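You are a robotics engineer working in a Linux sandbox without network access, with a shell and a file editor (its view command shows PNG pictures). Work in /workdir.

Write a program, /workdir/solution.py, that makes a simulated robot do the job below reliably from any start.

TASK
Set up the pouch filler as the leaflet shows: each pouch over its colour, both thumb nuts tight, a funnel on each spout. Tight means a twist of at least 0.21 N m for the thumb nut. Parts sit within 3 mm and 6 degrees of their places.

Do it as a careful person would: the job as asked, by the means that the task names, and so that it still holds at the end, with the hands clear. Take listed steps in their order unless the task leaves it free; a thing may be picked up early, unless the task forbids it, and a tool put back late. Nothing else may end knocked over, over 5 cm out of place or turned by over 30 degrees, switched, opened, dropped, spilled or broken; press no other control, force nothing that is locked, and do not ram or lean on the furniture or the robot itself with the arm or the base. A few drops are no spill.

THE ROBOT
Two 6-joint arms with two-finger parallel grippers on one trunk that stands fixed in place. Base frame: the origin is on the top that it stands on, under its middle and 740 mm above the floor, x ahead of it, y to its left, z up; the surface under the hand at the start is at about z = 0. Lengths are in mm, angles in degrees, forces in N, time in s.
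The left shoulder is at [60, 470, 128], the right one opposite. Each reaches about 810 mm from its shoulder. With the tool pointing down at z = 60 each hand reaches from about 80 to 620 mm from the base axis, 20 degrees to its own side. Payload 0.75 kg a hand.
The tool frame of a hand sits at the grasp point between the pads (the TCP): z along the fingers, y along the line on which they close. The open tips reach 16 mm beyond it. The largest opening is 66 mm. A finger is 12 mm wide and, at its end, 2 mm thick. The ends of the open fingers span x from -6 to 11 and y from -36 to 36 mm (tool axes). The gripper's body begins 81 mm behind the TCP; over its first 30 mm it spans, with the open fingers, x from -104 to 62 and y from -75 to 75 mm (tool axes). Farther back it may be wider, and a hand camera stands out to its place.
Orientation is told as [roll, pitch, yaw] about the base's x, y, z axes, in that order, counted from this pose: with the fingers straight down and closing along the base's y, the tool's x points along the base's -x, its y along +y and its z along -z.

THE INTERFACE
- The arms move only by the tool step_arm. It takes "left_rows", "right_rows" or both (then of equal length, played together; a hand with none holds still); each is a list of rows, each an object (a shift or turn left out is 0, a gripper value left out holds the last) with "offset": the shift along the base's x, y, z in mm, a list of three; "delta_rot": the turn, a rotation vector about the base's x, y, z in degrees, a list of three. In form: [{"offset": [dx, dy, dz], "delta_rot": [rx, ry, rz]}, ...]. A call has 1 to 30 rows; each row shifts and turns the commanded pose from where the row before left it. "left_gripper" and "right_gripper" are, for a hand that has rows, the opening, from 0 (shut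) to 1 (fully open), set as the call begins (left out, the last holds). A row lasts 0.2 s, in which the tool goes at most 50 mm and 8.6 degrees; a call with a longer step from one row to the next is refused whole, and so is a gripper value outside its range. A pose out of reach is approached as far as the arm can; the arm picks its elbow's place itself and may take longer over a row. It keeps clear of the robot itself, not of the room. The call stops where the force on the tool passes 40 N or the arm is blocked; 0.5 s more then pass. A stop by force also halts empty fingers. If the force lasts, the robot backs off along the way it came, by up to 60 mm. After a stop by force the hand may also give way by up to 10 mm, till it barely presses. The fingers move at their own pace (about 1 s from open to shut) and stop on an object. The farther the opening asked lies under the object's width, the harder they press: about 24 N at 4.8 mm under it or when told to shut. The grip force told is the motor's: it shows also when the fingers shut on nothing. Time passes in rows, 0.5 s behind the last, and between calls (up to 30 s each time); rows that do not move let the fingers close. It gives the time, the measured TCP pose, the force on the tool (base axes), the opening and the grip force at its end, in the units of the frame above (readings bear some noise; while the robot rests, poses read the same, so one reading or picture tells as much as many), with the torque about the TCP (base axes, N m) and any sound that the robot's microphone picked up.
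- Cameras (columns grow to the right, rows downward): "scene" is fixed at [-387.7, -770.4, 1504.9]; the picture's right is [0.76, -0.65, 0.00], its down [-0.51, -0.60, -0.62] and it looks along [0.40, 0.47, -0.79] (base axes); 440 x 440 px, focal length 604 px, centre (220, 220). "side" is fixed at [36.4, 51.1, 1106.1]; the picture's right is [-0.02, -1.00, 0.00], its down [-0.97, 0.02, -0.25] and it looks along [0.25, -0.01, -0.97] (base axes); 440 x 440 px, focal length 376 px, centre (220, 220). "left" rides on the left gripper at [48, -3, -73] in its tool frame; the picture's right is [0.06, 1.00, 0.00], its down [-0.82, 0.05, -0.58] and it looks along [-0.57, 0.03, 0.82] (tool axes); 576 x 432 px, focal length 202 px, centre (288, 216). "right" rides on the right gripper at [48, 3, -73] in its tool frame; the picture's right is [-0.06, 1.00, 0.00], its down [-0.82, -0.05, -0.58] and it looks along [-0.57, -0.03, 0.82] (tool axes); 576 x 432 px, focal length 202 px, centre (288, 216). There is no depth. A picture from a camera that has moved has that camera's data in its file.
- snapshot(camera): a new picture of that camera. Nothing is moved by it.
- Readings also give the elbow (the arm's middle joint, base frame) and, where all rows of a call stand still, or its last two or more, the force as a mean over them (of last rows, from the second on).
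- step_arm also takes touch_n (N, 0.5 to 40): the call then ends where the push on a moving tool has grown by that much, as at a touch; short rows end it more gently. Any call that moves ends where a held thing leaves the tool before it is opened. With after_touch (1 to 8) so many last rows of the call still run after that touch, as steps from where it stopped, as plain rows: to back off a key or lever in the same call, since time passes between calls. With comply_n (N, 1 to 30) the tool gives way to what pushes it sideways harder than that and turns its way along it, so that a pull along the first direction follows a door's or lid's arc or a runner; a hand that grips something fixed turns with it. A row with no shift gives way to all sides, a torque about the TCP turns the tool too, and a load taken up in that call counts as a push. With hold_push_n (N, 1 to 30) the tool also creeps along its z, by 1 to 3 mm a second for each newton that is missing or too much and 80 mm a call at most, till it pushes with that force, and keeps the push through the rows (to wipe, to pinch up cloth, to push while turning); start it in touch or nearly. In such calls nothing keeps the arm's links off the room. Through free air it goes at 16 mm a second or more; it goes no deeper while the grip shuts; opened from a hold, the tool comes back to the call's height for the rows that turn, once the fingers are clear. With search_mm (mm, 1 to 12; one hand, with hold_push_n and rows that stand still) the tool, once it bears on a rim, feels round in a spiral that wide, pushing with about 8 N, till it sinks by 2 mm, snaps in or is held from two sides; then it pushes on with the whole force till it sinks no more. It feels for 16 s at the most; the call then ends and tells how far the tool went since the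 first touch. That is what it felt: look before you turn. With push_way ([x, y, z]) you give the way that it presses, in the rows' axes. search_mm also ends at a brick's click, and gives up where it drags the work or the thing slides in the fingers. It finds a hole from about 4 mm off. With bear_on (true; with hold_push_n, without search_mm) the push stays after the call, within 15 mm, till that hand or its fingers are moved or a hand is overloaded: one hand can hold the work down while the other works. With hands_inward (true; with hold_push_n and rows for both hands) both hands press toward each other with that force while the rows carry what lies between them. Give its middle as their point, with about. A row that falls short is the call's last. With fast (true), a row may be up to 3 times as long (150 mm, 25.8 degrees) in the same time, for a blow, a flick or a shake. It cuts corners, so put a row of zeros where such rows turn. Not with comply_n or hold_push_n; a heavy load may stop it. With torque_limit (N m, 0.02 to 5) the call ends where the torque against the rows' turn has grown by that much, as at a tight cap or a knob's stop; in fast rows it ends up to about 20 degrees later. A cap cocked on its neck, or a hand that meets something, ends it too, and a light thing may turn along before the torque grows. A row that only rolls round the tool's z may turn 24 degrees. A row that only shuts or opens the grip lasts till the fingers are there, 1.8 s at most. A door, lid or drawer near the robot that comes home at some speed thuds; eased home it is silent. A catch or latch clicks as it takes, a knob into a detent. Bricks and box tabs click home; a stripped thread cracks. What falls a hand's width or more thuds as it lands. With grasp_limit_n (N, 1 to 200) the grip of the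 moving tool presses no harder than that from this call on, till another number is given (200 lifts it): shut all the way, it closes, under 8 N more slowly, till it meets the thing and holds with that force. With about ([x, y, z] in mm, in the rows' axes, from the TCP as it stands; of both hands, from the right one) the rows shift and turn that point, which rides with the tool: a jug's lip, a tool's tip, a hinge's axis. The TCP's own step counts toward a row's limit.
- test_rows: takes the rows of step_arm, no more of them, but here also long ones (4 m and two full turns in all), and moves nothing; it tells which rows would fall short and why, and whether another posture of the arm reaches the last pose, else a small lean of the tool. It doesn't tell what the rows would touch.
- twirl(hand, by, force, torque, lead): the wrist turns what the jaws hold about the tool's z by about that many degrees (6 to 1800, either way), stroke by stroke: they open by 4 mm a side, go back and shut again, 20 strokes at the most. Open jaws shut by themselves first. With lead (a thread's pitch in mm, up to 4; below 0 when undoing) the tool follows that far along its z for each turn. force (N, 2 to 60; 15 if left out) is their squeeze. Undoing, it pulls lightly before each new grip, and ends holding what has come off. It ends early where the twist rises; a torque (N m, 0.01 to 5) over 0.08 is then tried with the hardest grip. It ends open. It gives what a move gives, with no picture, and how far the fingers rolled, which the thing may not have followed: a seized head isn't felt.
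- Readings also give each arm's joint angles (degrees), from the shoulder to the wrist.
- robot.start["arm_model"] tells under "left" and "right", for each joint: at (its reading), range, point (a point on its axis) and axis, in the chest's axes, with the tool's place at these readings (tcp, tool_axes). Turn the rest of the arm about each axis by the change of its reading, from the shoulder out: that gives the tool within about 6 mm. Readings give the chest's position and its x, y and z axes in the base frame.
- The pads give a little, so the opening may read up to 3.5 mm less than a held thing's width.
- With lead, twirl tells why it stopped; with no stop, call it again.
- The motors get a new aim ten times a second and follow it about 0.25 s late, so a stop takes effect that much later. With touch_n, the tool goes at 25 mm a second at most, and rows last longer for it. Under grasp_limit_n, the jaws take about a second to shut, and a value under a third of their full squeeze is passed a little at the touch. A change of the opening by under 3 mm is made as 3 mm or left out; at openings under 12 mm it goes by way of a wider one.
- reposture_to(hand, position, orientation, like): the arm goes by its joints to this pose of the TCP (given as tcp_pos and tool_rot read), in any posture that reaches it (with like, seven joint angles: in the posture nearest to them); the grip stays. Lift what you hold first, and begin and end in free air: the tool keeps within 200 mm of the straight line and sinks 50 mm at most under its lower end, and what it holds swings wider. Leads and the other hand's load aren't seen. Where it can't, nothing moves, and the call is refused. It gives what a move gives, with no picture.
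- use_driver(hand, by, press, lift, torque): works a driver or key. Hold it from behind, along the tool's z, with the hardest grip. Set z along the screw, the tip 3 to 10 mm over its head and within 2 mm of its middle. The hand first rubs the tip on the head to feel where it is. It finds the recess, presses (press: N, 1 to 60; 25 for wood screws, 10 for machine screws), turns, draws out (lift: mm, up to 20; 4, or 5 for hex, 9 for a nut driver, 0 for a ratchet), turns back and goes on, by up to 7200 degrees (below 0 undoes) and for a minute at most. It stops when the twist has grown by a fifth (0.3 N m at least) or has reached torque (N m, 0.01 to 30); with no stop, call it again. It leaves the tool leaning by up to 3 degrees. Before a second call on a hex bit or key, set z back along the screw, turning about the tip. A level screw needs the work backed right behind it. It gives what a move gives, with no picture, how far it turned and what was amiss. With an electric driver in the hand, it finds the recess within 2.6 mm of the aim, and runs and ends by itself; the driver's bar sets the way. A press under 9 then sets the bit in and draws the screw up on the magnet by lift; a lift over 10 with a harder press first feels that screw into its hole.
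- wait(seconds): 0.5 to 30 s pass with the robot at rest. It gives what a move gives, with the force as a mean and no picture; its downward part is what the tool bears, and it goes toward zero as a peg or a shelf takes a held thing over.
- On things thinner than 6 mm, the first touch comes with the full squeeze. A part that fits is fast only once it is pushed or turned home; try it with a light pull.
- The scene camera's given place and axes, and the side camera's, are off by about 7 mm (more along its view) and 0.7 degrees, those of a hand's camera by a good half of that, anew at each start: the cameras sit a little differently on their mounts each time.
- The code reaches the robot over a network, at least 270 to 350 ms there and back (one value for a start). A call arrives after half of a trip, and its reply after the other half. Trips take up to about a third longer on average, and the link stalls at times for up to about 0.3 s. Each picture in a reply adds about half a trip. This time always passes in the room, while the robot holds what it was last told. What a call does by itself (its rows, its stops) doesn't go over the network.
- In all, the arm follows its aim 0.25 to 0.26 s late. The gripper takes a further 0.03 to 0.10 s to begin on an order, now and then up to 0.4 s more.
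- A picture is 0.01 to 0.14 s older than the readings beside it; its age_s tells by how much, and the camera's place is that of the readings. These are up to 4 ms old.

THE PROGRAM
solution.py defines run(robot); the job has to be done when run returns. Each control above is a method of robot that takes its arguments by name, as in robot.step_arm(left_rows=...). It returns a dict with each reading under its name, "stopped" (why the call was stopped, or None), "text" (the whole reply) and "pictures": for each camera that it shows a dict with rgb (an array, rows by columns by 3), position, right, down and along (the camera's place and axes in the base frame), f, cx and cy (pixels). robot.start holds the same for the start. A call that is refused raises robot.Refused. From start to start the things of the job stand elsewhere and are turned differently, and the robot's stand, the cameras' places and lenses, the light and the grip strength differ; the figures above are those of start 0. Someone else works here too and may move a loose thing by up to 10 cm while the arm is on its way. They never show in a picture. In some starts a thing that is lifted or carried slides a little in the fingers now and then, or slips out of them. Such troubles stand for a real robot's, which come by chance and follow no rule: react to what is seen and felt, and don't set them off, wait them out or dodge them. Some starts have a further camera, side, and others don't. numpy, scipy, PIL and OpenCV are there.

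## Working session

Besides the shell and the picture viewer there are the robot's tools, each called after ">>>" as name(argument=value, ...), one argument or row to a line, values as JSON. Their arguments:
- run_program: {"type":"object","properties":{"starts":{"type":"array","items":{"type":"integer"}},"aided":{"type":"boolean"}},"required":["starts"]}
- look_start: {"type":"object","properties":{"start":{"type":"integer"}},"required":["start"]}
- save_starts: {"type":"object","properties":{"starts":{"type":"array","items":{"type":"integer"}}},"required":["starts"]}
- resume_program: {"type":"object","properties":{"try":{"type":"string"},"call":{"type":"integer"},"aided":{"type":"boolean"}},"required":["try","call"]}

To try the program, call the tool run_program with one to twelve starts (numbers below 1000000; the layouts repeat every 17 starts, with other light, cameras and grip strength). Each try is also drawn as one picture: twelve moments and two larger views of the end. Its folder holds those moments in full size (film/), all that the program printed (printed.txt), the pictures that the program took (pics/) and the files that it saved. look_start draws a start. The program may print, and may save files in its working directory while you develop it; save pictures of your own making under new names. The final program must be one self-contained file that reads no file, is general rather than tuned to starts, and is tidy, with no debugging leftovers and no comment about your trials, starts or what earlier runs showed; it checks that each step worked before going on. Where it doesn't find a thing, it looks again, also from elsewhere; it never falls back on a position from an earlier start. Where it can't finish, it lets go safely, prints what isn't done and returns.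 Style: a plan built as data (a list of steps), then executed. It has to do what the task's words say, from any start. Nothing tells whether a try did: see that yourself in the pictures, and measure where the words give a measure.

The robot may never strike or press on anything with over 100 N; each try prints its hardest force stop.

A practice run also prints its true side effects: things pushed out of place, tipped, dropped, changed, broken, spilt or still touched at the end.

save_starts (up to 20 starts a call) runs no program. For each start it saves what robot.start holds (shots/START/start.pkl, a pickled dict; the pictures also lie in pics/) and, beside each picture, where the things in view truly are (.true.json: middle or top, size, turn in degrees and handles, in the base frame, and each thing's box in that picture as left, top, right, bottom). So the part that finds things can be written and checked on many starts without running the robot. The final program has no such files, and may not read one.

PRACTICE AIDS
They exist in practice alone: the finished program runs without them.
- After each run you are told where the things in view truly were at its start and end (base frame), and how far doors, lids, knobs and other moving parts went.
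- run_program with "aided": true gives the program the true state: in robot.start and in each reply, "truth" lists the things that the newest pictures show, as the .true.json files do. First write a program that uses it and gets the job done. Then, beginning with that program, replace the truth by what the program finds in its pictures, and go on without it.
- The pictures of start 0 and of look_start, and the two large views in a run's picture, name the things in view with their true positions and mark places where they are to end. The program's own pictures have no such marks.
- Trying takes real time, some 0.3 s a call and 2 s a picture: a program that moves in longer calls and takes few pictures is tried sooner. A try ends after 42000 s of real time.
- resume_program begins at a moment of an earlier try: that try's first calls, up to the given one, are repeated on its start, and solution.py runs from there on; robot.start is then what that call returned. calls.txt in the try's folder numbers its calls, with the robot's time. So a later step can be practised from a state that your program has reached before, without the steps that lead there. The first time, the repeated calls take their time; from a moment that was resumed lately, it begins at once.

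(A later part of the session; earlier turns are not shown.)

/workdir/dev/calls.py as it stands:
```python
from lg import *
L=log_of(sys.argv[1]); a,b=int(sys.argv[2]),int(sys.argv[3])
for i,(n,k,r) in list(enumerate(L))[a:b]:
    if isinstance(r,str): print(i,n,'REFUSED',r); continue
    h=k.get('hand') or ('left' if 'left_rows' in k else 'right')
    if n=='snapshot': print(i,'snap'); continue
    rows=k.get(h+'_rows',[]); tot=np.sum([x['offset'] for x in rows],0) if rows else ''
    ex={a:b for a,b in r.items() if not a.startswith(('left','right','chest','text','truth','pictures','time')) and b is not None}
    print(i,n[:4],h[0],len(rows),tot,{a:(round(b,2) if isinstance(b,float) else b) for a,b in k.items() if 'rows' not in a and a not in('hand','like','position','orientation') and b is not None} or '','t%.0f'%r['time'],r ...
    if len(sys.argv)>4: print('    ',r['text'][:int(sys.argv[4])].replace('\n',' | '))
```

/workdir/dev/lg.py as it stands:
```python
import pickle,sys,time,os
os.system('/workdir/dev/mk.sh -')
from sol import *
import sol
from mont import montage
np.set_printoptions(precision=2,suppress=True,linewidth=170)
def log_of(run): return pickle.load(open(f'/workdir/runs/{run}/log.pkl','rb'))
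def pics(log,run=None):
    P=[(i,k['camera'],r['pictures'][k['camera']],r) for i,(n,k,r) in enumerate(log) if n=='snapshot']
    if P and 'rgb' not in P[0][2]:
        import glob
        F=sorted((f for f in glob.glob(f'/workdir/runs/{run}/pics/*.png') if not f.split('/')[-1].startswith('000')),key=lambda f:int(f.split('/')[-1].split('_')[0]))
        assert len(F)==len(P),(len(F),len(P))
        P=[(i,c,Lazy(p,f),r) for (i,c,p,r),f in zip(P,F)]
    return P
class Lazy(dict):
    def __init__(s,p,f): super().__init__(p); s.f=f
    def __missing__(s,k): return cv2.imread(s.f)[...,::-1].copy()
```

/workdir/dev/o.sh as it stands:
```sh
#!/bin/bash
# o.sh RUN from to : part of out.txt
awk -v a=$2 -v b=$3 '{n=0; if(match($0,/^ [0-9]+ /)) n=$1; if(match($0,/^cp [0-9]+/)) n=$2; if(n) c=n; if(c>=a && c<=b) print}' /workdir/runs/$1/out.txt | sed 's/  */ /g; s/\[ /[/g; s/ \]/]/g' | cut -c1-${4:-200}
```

```bash
cd /workdir/dev; ./o.sh 019_start19 630 860 170; python calls.py 019_start19 648 657 | cut -c1-170;  python calls.py 019_start19 740 753 | cut -c1-170; python calls.py 019_start22 100 106 | cut -c1-170; python calls.py 019_start22 848 860 | cut -c1-170; python calls.py 019_start27 290 301 | cut -c1-170
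```

```text
 638 measure stand s0.97/67 e[0. 0. -1.3] y-0.9 t0.1/0 carrot s0.70/28 e[-1.3 0. -1.4] y-0.3 t0.1/0 slip [-0.4 2.3 0.2 -0.5 -0.3 0.]
 result [-2.1 0.5 0. -0. 0. -1.5]
cp 639 cp 639 STEP bridge right 0.5 [87. -213.] [364. -10.] lean 15>15 tilt 0>0
 644 approach bridge s0.97/99 e[-3. 1.9 0.4] y0.2 t0.0/0 slip [-0.9 0.5 -1.1 -0.2 -0. 0.1]
 646 approach bridge s0.97/98 e[-2.7 1.9 0.2] y0.2 t0.0/0 slip [-0.3 0.8 -1.2 -0.2 -0. 0.1]
 649 approach bridge s0.96/97 e[-2.9 2.1 0.] y0.2 t0.0/0 slip [-0.5 0.8 -1.5 -0.1 -0. 0.1]
 gripped 43.7 [0.6 -0.2 -0.8] 21.7
Trouble in seating the bridge at +0 mm along the stand: stopped in row 8 (right hand): the held thing left the tool; the commanded pose is now the measured one
 survey funnel [163. 192. 27.] 0.59/275
scene sta[364 -11] hol[456 289] nut[216 -16] nut[102 15] fun[416 421] fun[374 194]T72 fun[488 150] fun[163 192] bri[86 -214] gauge [-5.3 -3.5]
cp 732 STEP bridge right 0.5 [86. -214.] [364. -10.] lean 15>15 tilt 0>0
 737 approach bridge s0.97/98 e[-2.9 2.7 0.8] y0.1 t0.2/0 slip [-0.7 0.9 -0.7 -0.2 0.1 0.1]
 739 approach bridge s0.97/98 e[-2.7 1.9 0.7] y-0.0 t0.2/0 slip [-0.5 0.3 -1. -0.3 0.1 0.]
 742 approach bridge s0.96/97 e[-2.2 2.6 0.7] y0.1 t0.2/0 slip [-0.1 0.7 -0.9 -0.1 0.1 0.1]
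 gripped 43.7 [-0.2 -0.6 -1.1] 21.9
 750 pick bridge s0.94/88 e[-2.4 0.7 1.1] y-0.8 t0.4/0 slip [-0.1 -0.3 -0.8 -0. 0.1 -0.]
Trouble in seating the bridge at +0 mm along the stand: stopped in row 7 (right hand): the held thing left the tool; the commanded pose is now the measured one
 survey nut [217. -20. 11.] 0.55/138
scene sta[364 -10] hol[456 288] nut[217 -20] nut[102 15] fun[416 421] fun[374 194]T72 fun[488 150] fun[163 192] bri[159 -96]T9 gauge [-5.1 -3.5]
cp 831 STEP bridge right 0.6 [161. -98.] [364. -10.] lean 20>15 tilt 10>0
 835 approach bridge s0.96/97 e[-0.7 1.6 -0.9] y-0.4 t8.0/9 slip [0.2 0.6 -1.1 0. 0. 0.1]
 838 approach bridge s0.95/97 e[-1.5 1.8 -0.8] y-0.5 t8.0/9 slip [-0. 1.2 -1.8 0.1 -0.1 -0.]
 841 approach bridge s0.95/97 e[-1.3 1.7 -0.6] y-0.5 t8.5/9 slip [-0. 0.9 -1.3 0.1 -0. -0.]
 gripped 43.7 [-0. 0.9 -0.3] 21.8
 851 pick bridge s0.93/86 e[-1.3 2.9 -0.6] y-0.6 t8.5/10 slip [-0.4 1.4 -1.9 -0. -0.2 -0.2]
 follow bridge 0.40>0.90 [0. 0.1 -3.5 0.3 -0.1 -0.3]
 857 seat stand s0.95/20 e[0. 0. -1.3] y-0.8 t0.1/0 bridge s0.91/87 e[0. -0.7 -0.] y-0.1 t0.5/1 slip [0.7 -1.4 -0.2 0. -0.1 -0.2]
 859 seat stand s0.92/20 e[0. 0. -1.3] y-0.8 t0.1/0 bridge s0.93/87 e[0.6 -1.2 0.3] y-0.8 t0.3/1 slip [0.8 -2.1 0.2 0.1 -0.1 -0.3]
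 over [-0.3 0.5 27.2] z13 [0.3 0.5 22.1] press [0.3 0.4 22.1] search [0.1 -2.3 -0.4] end [0.1 -2.3 -0.4 1.1 -1.1 0.2]
648 step r 2 [1.2  3.94 1.47]  t1201 [79.1, -209.6, 34.8] [-0.8, -0.9, 0.4] w 57.7 0.0 
649 snap
650 step r 2 [-1.11 -2.52 -9.3 ]  t1202 [78.3, -209.1, 28.2] [-0.4, 0.4, 1.8] w 57.7 0.0 
651 step r 2 [ 0.72  0.14 -7.15]  t1204 [78.5, -208.4, 20.4] [0.0, -0.2, 1.2] w 57.7 0.0 
652 step r 2 [1.38 0.81 1.56]  t1205 [79.2, -209.3, 20.2] [-0.1, -0.8, 0.3] w 57.7 0.0 
653 step r 3 [0. 0. 0.] {'grasp_limit_n': 200, 'right_gripper': 0.0} t1207 [79.6, -209.2, 20.2] [0.5, 0.9, 0.0] w 43.7 22.0 
654 step r 3 [0. 0. 0.] {'right_gripper': 0.0} t1208 [79.6, -209.2, 20.2] [0.0, -1.0, 1.1] w 43.7 21.7 
655 step r 6 [-0.49  1.72 20.45]  t1210 [79.7, -211.4, 34.4] [0.2, -0.5, -3.0] w 43.7 22.5 
656 step r 8 [-2.51  1.01 40.98]  t1212 [78.2, -208.7, 76.0] [0.6, 0.6, -2.7] w 22.3 0.1 {'stopped': 'stopped in row 8 (right hand): the held thing left the tool; the com
740 step r 5 [ -1.3   -0.75 -11.8 ]  t1390 [77.7, -212.0, 35.9] [-0.9, 0.0, 1.6] w 58.0 0.1 
741 step r 2 [0.13 3.05 1.85]  t1391 [78.4, -212.1, 35.4] [1.4, -1.7, -1.4] w 58.0 0.1 
742 snap
743 step r 5 [  0.92  -0.36 -10.29]  t1394 [78.3, -210.6, 26.3] [0.0, -0.4, 0.7] w 58.0 0.0 
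744 step r 2 [-0.13  0.22 -5.24]  t1395 [77.8, -208.9, 22.3] [-0.3, 0.3, 0.5] w 58.0 0.0 
745 step r 2 [ 0.09 -2.55 -1.27]  t1396 [78.0, -210.7, 20.2] [0.9, -0.5, 0.5] w 58.0 0.0 
746 step r 3 [0. 0. 0.] {'grasp_limit_n': 200, 'right_gripper': 0.0} t1398 [78.0, -211.0, 19.9] [-1.3, -0.2, 3.3] w 43.7 22.0 
747 step r 3 [0. 0. 0.] {'right_gripper': 0.0} t1399 [78.0, -211.0, 19.9] [-1.0, 0.7, 3.4] w 43.7 21.9 
748 step r 6 [-0.72  4.5  21.99]  t1402 [77.6, -212.3, 35.0] [-0.8, 0.0, -4.3] w 43.7 21.7 
749 step r 8 [-1.88  0.16 40.06]  t1404 [76.8, -211.5, 74.9] [-0.5, 0.1, -4.9] w 43.7 21.7 
750 snap
751 step r 8 [18.58 67.58 93.13]  t1407 [93.6, -142.1, 170.4] [-0.1, -1.8, -2.5] w 43.7 22.2 
752 step r 16 [245.51 131.1   58.26]  t1409 [173.2, -58.4, 204.9] [-0.4, -2.5, -1.1] w 0.0 4.7 {'stopped': 'stopped in row 7 (right hand): the held thing left the tool; t
100 step l 3 [0. 0. 0.] {'grasp_limit_n': 200, 'left_gripper': 0.0} t198 [507.4, 137.2, 23.9] [-0.2, -1.0, 4.2] w 27.7 33.5 
101 step l 3 [0. 0. 0.] {'left_gripper': 0.0} t200 [507.5, 137.2, 23.9] [0.2, -1.5, 4.7] w 27.7 33.3 
102 step l 6 [ 1.14 -1.98 28.83]  t202 [505.7, 138.7, 33.0] [0.3, -0.3, -1.4] w 27.7 33.1 
103 step l 8 [ 0.03 -0.18 46.08]  t204 [506.7, 137.1, 78.7] [0.2, -1.3, -1.5] w 27.7 33.2 
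104 snap
105 step l 27 [-347.9  -216.11   70.16]  t211 [165.6, -80.9, 151.6] [0.3, -1.9, -0.6] w 0.0 25.8 {'stopped': 'stopped in row 27 (left hand): the held thing left the tool;
848 step r 5 [ -2.52  -2.05 -10.74]  t1620 [181.3, -187.1, 75.1] [0.5, -0.2, 1.7] w 58.2 0.0 
849 snap
850 step r 6 [  2.98  -0.15 -25.86]  t1622 [183.4, -186.8, 49.4] [-0.2, 0.9, 0.8] w 58.2 0.1 
851 snap
852 step r 5 [ -1.2    0.27 -12.26]  t1625 [183.2, -187.1, 36.9] [0.3, -0.6, 1.6] w 58.2 0.1 
853 step r 2 [ 2.27 -0.53  6.77]  t1626 [183.1, -187.9, 38.7] [1.3, 1.5, -0.1] w 58.2 0.1 
854 snap
855 step r 5 [ -1.81   0.4  -17.28]  t1629 [183.3, -187.1, 26.0] [-0.8, 0.7, 2.3] w 58.2 0.1 
856 step r 2 [ 0.12 -1.1  -4.  ]  t1630 [184.0, -188.3, 22.4] [-0.2, 0.1, 1.3] w 58.2 0.1 
857 step r 3 [0. 0. 0.] {'grasp_limit_n': 200, 'right_gripper': 0.0} t1632 [183.6, -187.9, 22.3] [0.1, 0.3, 2.5] w 43.4 32.7 
858 step r 3 [0. 0. 0.] {'right_gripper': 0.0} t1634 [183.6, -187.9, 22.3] [-0.3, 0.2, 2.0] w 43.4 32.8 
859 step r 6 [ 1.42  3.05 23.12]  t1636 [182.4, -189.8, 37.5] [-0.8, -0.8, -2.2] w 15.7 0.1 {'stopped': 'stopped in row 6 (right hand): the held thing left the tool; the 
290 step r 2 [ 1.9  -1.8  -6.59]  t524 [403.6, -358.1, 121.0] [-2.1, 0.6, 0.3] w 37.7 0.0 
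291 step r 2 [ 1.22 -1.21  1.15]  t525 [404.0, -358.6, 120.4] [-1.9, -0.3, 0.0] w 37.7 0.1 
292 step r 2 [ 1.58 -0.16  9.6 ]  t526 [405.0, -359.2, 124.2] [1.5, 0.5, -1.9] w 37.7 0.0 
293 step r 3 [0. 0. 0.] {'grasp_limit_n': 10, 'right_gripper': 0.0} t529 [405.7, -360.0, 126.5] [-1.1, 0.6, 0.0] w 12.9 8.7 
294 step r 3 [0. 0. 0.] {'right_gripper': 0.0} t531 [405.9, -359.9, 126.8] [1.1, 0.0, -0.6] w 10.8 7.9 
295 step r 5 [-1.53  0.34 14.87]  t533 [404.3, -360.3, 138.0] [0.5, 0.2, -2.0] w 10.6 9.5 
296 step r 8 [-0.52  1.19 44.27]  t535 [404.2, -357.9, 181.1] [1.3, 0.0, -1.8] w 10.6 9.3 
297 snap
298 step r 9 [ 70.25  55.12 114.35]  t539 [477.8, -304.5, 302.9] [-2.2, -0.5, -2.8] w 10.6 9.4 
299 step r 18 [-170.79  310.23  -84.12]  t544 [307.9, 4.9, 215.9] [-2.4, -3.5, -1.8] w 10.6 8.9 
300 step r 5 [38.16 28.25 -6.65]  t546 [345.5, 32.9, 208.5] [0.3, 0.2, -0.7] w 0.0 19.9 {'stopped': 'stopped in row 5 (right hand): the held thing left the tool; the comm
```

```bash
cd /workdir/dev; ls; wc -l src/*.py; cat mk.sh; cat ed.py; cat o.sh
```

```text
P.json
aims.py
ba1.py
base0.py
br.py
calls.py
ed.py
err1.py
err2.py
err3.py
exp1.py
exp2.py
exp3.py
exp4.py
exp5.py
exp6.py
exp7.py
fing1.py
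fit0.py
fr1.py
fr2.py
harness.py
inhand.py
kin0.py
lay.py
lg.py
mk.sh
mont.py
o.sh
off.py
pl.py
pr.py
sag.py
shp.py
shp2.py
sol.py
sq.py
sq2.py
src
t1.py
t10.py
t2.py
t3.py
t4.py
t5.py
t6.py
t7.py
t8.py
t9.py
tm.py
tracing.py
  147 src/a_geometry.py
  163 src/b_shapes.py
  259 src/c_vision.py
  185 src/d_finding.py
  222 src/e_planning.py
  171 src/f_motion.py
  234 src/g_bench.py
  175 src/h_skills.py
  225 src/i_run.py
 1781 total
#!/bin/bash
# mk.sh - : only sol.py ; mk.sh final ; mk.sh dbg [run cp] 
cd /workdir/dev
( cat src/*.py tracing.py; echo "RESUME=None"; echo "import pickle as _pk" ) > sol.py
case "$1" in
 final) cat src/*.py | grep -v '#D$' > ../solution.py;;
 dbg) ( cat src/*.py tracing.py; if [ -n "$2" ]; then printf "RESUME='/workdir/runs/$2/cp%03d.pkl'\n" $3; else echo "RESUME=None"; fi; echo "FAULTS=${FAULTS:-None}"; cat harness.py ) > ../solution.py;;
esac
def sub(f,*pairs):
    p='/workdir/dev/'+(f if f.endswith('.py') else 'src/'+[x for x in __import__('os').listdir('/workdir/dev/src') if x.startswith(f+'_')][0]); s=open(p).read()
    for a,b in zip(pairs[::2],pairs[1::2]):
        assert s.count(a)==1,(s.count(a),a)
        s=s.replace(a,b)
    open(p,'w').write(s)
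#!/bin/bash
# o.sh RUN from to : part of out.txt
awk -v a=$2 -v b=$3 '{n=0; if(match($0,/^ [0-9]+ /)) n=$1; if(match($0,/^cp [0-9]+/)) n=$2; if(n) c=n; if(c>=a && c<=b) print}' /workdir/runs/$1/out.txt | sed 's/  */ /g; s/\[ /[/g; s/ \]/]/g' | cut -c1-${4:-200}
```

```bash
cd /workdir/dev; cat src/a_geometry.py src/b_shapes.py
```

```text
"""Sets up the pouch filler: rack, pouches, bridge, thumb nuts and funnels.

Both hand cameras first survey the table. One fit of the things' outlines to all these
pictures gives the things' poses and the errors of the arms' readings. The job is then
a list of steps, each of which picks one part, seats it and checks the result in new
pictures. Lengths are in mm, angles in degrees; poses are 4 x 4 matrices.
"""
import itertools
from collections import Counter, namedtuple

import cv2
import numpy as np
from scipy.ndimage import map_coordinates
from scipy.sparse.csgraph import dijkstra
from scipy.spatial import ConvexHull
from scipy.spatial.transform import Rotation
from scipy.stats import siegelslopes


# ---------------------------------------------------------------------------- poses

X, Y, Z = 0, 1, 2
UP = np.array([0.0, 0.0, 1.0])
inv = np.linalg.inv
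norm = np.linalg.norm


def shift(x=0.0, y=0.0, z=0.0):
    pose = np.eye(4)
    pose[:3, 3] = x, y, z
    return pose


def spin(axis, degrees):
    """The turn about one axis; an array of angles gives an array of poses."""
    angle = np.radians(degrees)
    pose = np.zeros(np.shape(angle) + (4, 4)) + np.eye(4)
    i, j = (axis + 1) % 3, (axis + 2) % 3
    pose[..., i, i] = pose[..., j, j] = np.cos(angle)
    pose[..., j, i], pose[..., i, j] = np.sin(angle), -np.sin(angle)
    return pose


def carry(pose, points):
    return points @ np.swapaxes(pose[..., :3, :3], -1, -2) + pose[..., None, :3, 3]


def nudged(pose, step):
    """The pose shifted by step[:3] and turned about its own origin by step[3:]."""
    result = pose + np.zeros(step.shape[:-1] + (4, 4))
    result[..., :3, :3] = Rotation.from_rotvec(np.radians(step[..., 3:])).as_matrix() @ pose[..., :3, :3]
    result[..., :3, 3] += step[..., :3]
    return result


def gap(start, end):
    """The step that nudges start into end."""
    turn = Rotation.from_matrix(end[:3, :3] @ start[:3, :3].T).as_rotvec(degrees=True)
    return np.r_[end[:3, 3] - start[:3, 3], turn]


def tilt_of(pose):
    return np.degrees(np.arccos(np.clip(pose[2, 2], -1, 1)))


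def heading_of(pose):
    return np.degrees(np.arctan2(pose[1, 0], pose[0, 0]))


def unit(vectors):
    return vectors / (norm(vectors, axis=-1, keepdims=True) + 1e-12)


# ----------------------------------------------------------------------- kinematics

UPPER_ARM, ELBOW_OFFSET, FOREARM, HAND = 300.0, 59.55, 300.0, 199.8
FINGERS_DOWN = spin(Y, 180)
JOINT_LOW = np.array([-170, -95, 35, -130, 12, -168])
JOINT_HIGH = np.array([170, 64, 168, 130, 120, 168])


class Chain:
    """One arm's kinematics, with the errors of its readings and of its camera's mount.

    error holds six joint offsets, the shoulder's shift and the mount's shift and turn.
    """

    SPREAD = np.array([1, 1, 1, 3, 2, 3, 3, 3, 3, 5, 5, 5, 0.5, 0.5, 0.5])

    def __init__(self, side, mount):
        self.side = side
        self.shoulder = np.array([60.0, 470.0 * side, 128.0])
        self.signs = np.array([-side, 1, 1, -side, 1, -side])
        self.given_mount = mount
        self.error = np.zeros(15)

    def frames(self, joints):
        """The poses of the six links and of the tool, as the readings tell them."""
        q = np.moveaxis(joints * self.signs, -1, 0)
        links = [shift(*self.shoulder) @ spin(Z, q[0]), spin(Y, q[1]),
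                 shift(ELBOW_OFFSET, 0, UPPER_ARM) @ spin(Y, q[2] - 90),
                 shift(FOREARM) @ spin(X, q[3]), spin(Y, q[4]), spin(X, q[5]),
                 shift(HAND) @ spin(Y, 90)]
        return list(itertools.accumulate(links, np.matmul))

    def solve(self, tool):
        """The joint angles that read as this tool pose; NaN where it is out of reach."""
        x, y, z = np.moveaxis(tool[..., :3, 3] - HAND * tool[..., :3, 2] - self.shoulder, -1, 0)
        reach, upper = np.hypot(x, y), np.hypot(UPPER_ARM, ELBOW_OFFSET)
        crank = np.arctan2(ELBOW_OFFSET, UPPER_ARM)
        cosine = (reach**2 + z**2 - upper**2 - FOREARM**2) / (2 * upper * FOREARM)
        bend = np.arccos(np.where(abs(cosine) <= 1, cosine, np.nan))
        lean = np.arctan2(reach, z) - np.arctan2(FOREARM * np.sin(bend), upper + FOREARM * cosine)
        arm = np.degrees([np.arctan2(y, x), lean - crank, bend + crank])
        m = spin(Y, 90 - arm[1] - arm[2]) @ spin(Z, -arm[0]) @ tool @ spin(Y, -90)
        wrist = np.degrees([np.arctan2(m[..., 1, 0], -m[..., 2, 0]),
                            np.arccos(np.clip(m[..., 0, 0], -1, 1)),
                            np.arctan2(m[..., 0, 1], m[..., 0, 2])])
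        return np.moveaxis(np.concatenate([arm, wrist]), 0, -1) * self.signs

    def true_frames(self, joints):
        return [shift(*self.error[6:9]) @ f for f in self.frames(joints + self.error[:6])]

    def true_tool(self, joints):
        return self.true_frames(joints)[-1]

    def joints_for(self, tool):
        """The joint readings at which the tool truly has this pose."""
        return self.solve(shift(*-self.error[6:9]) @ tool) - self.error[:6]

    @property
    def mount(self):
        return nudged(self.given_mount, self.error[9:])


def read_tool(reading, hand):
    pose = shift(*reading[hand + "_tcp_pos"])
    pose[:3, :3] = Rotation.from_euler("xyz", reading[hand + "_tool_rot"], degrees=True).as_matrix()
    return pose @ FINGERS_DOWN


def read_camera(picture):
    pose = shift(*picture["position"])
    axes = np.array([picture["right"], picture["down"], picture["along"]]).T
    u, _, v = np.linalg.svd(axes)
    pose[:3, :3] = u @ v
    return pose


# --------------------------------------------------------------------------- shapes

def block(length, width, low, high, x=0.0, y=0.0):
    return np.array(list(itertools.product(
        (x - length / 2, x + length / 2), (y - width / 2, y + width / 2), (low, high))))


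def circle(radius, z, x=0.0, y=0.0, sides=24):
    angle = np.arange(sides) * 2 * np.pi / sides
    return np.c_[x + radius * np.cos(angle), y + radius * np.sin(angle), np.full(sides, z)]


def lathe(*profile, **where):
    """The corners of a round piece whose profile is given as (radius, z) pairs."""
    return np.concatenate([circle(radius, z, **where) for radius, z in profile])


def rim(radius, z, x, sides):
    """Edge samples of the upper rim of a round hole."""
    out, up = circle(1, 0, sides=sides), np.tile(UP, (sides, 1))
    stretch = np.cross(up, out) * 2 * np.pi * radius / sides
    return np.stack([circle(radius, z, x, sides=sides), stretch, -out, up], 1)


def edge_samples(hull, spacing=5.0):
    """Points on a convex piece's edges, each with its stretch of edge and both face normals."""
    samples = []
    normals = hull.equations[:, :3]
    for face, corners in enumerate(hull.simplices):
        for corner, other in enumerate(hull.neighbors[face]):
            if other > face and normals[face] @ normals[other] < 0.99999:
                start, end = hull.points[np.delete(corners, corner)]
                count = int(norm(end - start) / spacing) + 1
                step = (end - start) / count
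                samples += [(start + step * (k + 0.5), step, normals[face], normals[other])
                            for k in range(count)]
    return np.array(samples)


class Shape:
    """A union of convex pieces, each of one colour, standing on z = 0.

    Only those edges of the pieces that `trusted` picks are looked for in pictures; the real
    outline is within rough of them. rests are the poses in which it may lie about. Turned
    by period about z, it looks the same.
    """

    def __init__(self, *pieces, holes=(), trusted=None, rests=(np.eye(4),), period=180, rough=1.0):
        self.colour, self.rests = pieces[0][0].replace("white", "pale"), rests
        self.period, self.rough = period, rough
        hulls = [ConvexHull(corners) for _, corners in pieces]
        planes = [np.unique(hull.equations.round(5), axis=0) for hull in hulls]
        self.planes = np.concatenate(planes)
        self.firsts = np.cumsum([0] + [len(p) for p in planes[:-1]])
        self.piece_colours = np.array([colour for colour, _ in pieces])
        self.pieces = [corners for _, corners in pieces]
        self.corners = np.concatenate(self.pieces)
        self.feet = self.corners[self.corners[:, Z] < 1]
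        self.middle = (self.corners.min(0) + self.corners.max(0)) / 2
        self.radius = norm(self.corners - self.middle, axis=1).max()
        samples = [edge_samples(hull) for hull in hulls]
        skin = np.concatenate([self.corners] + [s[:, 0] for s in samples])
        self.skin = skin[np.unique(skin // 14, axis=0, return_index=True)[1]]
        if trusted:
            samples = [s[trusted(*s[:, 0].T)] for s in samples]
        self.samples = np.concatenate(samples + list(holes))
        counts = [len(s) for s in samples] + [len(h) for h in holes]
        self.colours = np.repeat(list(self.piece_colours) + [self.colour] * len(holes), counts)
        self.in_hole = np.repeat([False] * len(samples) + [True] * len(holes), counts)

    def headings(self, rest, step):
        """The ways, step degrees apart, in which it can be turned about the vertical in this rest."""
        return spin(Z, np.arange(0, 360 if tilt_of(rest) > 1 else self.period or 1, step)) @ rest

    def distance(self, points):
        """How far the points are outside the shape, at least."""
        heights = points @ self.planes[:, :3].T + self.planes[:, 3]
        return np.maximum.reduceat(heights, self.firsts, axis=-1).min(-1)

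    def hides(self, eye, points, margin, colours=None):
        """Which points lie behind the shape, or before a piece of it that has their colour."""
        start = self.planes[:, :3] @ eye + self.planes[:, 3] - margin
        rate = (points - eye) @ self.planes[:, :3].T + 1e-9
        enter = np.maximum.reduceat(np.where(rate < 0, -start / rate, 0), self.firsts, axis=1)
        leave = np.minimum.reduceat(np.where(rate > 0, -start / rate, 99), self.firsts, axis=1)
        counts = enter < 1
        if colours is not None:
            counts |= colours[:, None] == self.piece_colours
        return ((np.maximum(enter, 0) < leave) & counts).any(1)


def lying(turn, corners):
    """The pose in which a shape, turned like this, rests on the table."""
    return shift(z=-carry(turn, corners)[:, 2].min()) @ turn


def pouch_shape(colour):
    along = np.sin(np.linspace(0, 2 * np.pi, 16, endpoint=False))
    along = np.arcsin(along) / (np.pi / 2)
    across = np.where(abs(np.arange(16) - 8) < 4, -1, 1) * (1 - along**2)
    sections = ((0, 37.8, 15), (25, 40.6, 18.7), (55, 43.4, 13.5), (80, 44.9, 4.9), (98, 43, 1.3))
    body = np.concatenate([np.c_[half_width * along, half_depth * across, np.full(16, z)]
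                           for z, half_width, half_depth in sections])
    return Shape((colour, body), ("pale", lathe((7.9, 101.6), (7.9, 106.4), sides=16)),
                 ("pale", lathe((4.55, 106.4), (4.55, 118.1), sides=16)),
                 rests=(np.eye(4), lying(spin(X, 98), body)), rough=2.2)


def finger_shape(sign):
    """A finger in the tool frame, with its gripping face at y = 0."""
    blade = np.array([(9, 0.3, 16.7), (-1.3, 0, 15.9), (-1.3, 2, 15.9), (-27.6, 7.3, -57),
                      (9.4, 38, -37), (-22, 30, -57)])
    pieces = blade, block(50, 66, -68, -41, y=41), np.r_[blade[[0, 3, 4]], [(22, 8, -46)]]
    return Shape(*[("dark", piece * (1, sign, 1)) for piece in pieces],
                 trusted=lambda x, y, z: (z > -25) & (abs(y) < 14))


POST_X, POST_SHOULDER, POST_TOP, DECK = 150.0, 119.3, 141.0, 14.0
SLOTS_X = 57.0 * np.array([-1.5, -0.5, 0.5, 1.5])
BRIDGE_THICK = 10.0

STAND = Shape(
    ("pale", block(334.9, 130.1, 0, DECK)),
    *[("pale", lathe((radius, low), (radius, high), x=x, sides=12)) for x in (-POST_X, POST_X)
      for radius, low, high in ((8, DECK, POST_SHOULDER), (3.9, POST_SHOULDER, 140.4))],
    trusted=lambda x, y, z: (z > 110) | (z > DECK - 0.01) & ((abs(x) > 165) | (abs(y) > 60)))
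RACK = Shape(("white", block(235.7, 103, 0, 40.3)), trusted=lambda x, y, z: z > 25)
BRIDGE = Shape(("blue", block(336.3, 44, 0, BRIDGE_THICK)), trusted=lambda x, y, z: z > 1,
               holes=[rim(12.65, BRIDGE_THICK, x, 16) for x in SLOTS_X]
               + [rim(5.1, BRIDGE_THICK, x, 8) for x in (-POST_X, POST_X)])
KNOB = lathe((15.2, 6), (15.2, 19.2), sides=8)
NUT = Shape(("dark", KNOB), ("brass", lathe((9, 0), (9, 6), sides=8)), period=45,
            trusted=lambda x, y, z: (np.hypot(x, y) > 12) | (z < 1),
            rests=(np.eye(4), lying(spin(Y, 90) @ spin(Z, 22.5), KNOB)))
FUNNEL_PIECES = [lathe((26.3, 56.3), (26.3, 40), (13.5, 18)), lathe((15.8, 9.5), (15.8, 17)),
                 lathe((10.5, 0), (10.5, 18))]
FUNNEL = Shape(*[("pale", piece) for piece in FUNNEL_PIECES], period=0,
               rests=(np.eye(4), lying(spin(Y, 72), np.concatenate(FUNNEL_PIECES))))
POUCHES = {colour: pouch_shape(colour) for colour in ("kale", "carrot")}
HOLDER = Shape(("dark", block(134.7, 134.7, 0, 13.7)), trusted=lambda x, y, z: z > 13, period=90)
FINGERS = {sign: finger_shape(sign) for sign in (-1, 1)}
PAD = np.array([3.8, 0.0, 12.3])


class Thing:
    """A shape with a pose: in the base frame, or in the tool frame of the arm that bears it."""

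    def __init__(self, name, shape, pose, bearer=None):
        self.name, self.shape, self.pose, self.bearer = name, shape, pose, bearer
        self.error, self.squash = np.zeros(6), 1.0

    @property
    def middle(self):
        return carry(self.pose, self.shape.middle[None])[0]

    @property
    def pivot(self):
        """The frame in which its pose is in doubt: upright at its origin, or along it at the pads."""
        if self.bearer:
            return shift(*PAD) @ spin(Y, np.degrees(np.arctan2(self.pose[0, 2], self.pose[2, 2])))
        return shift(*self.pose[:3, 3])
```

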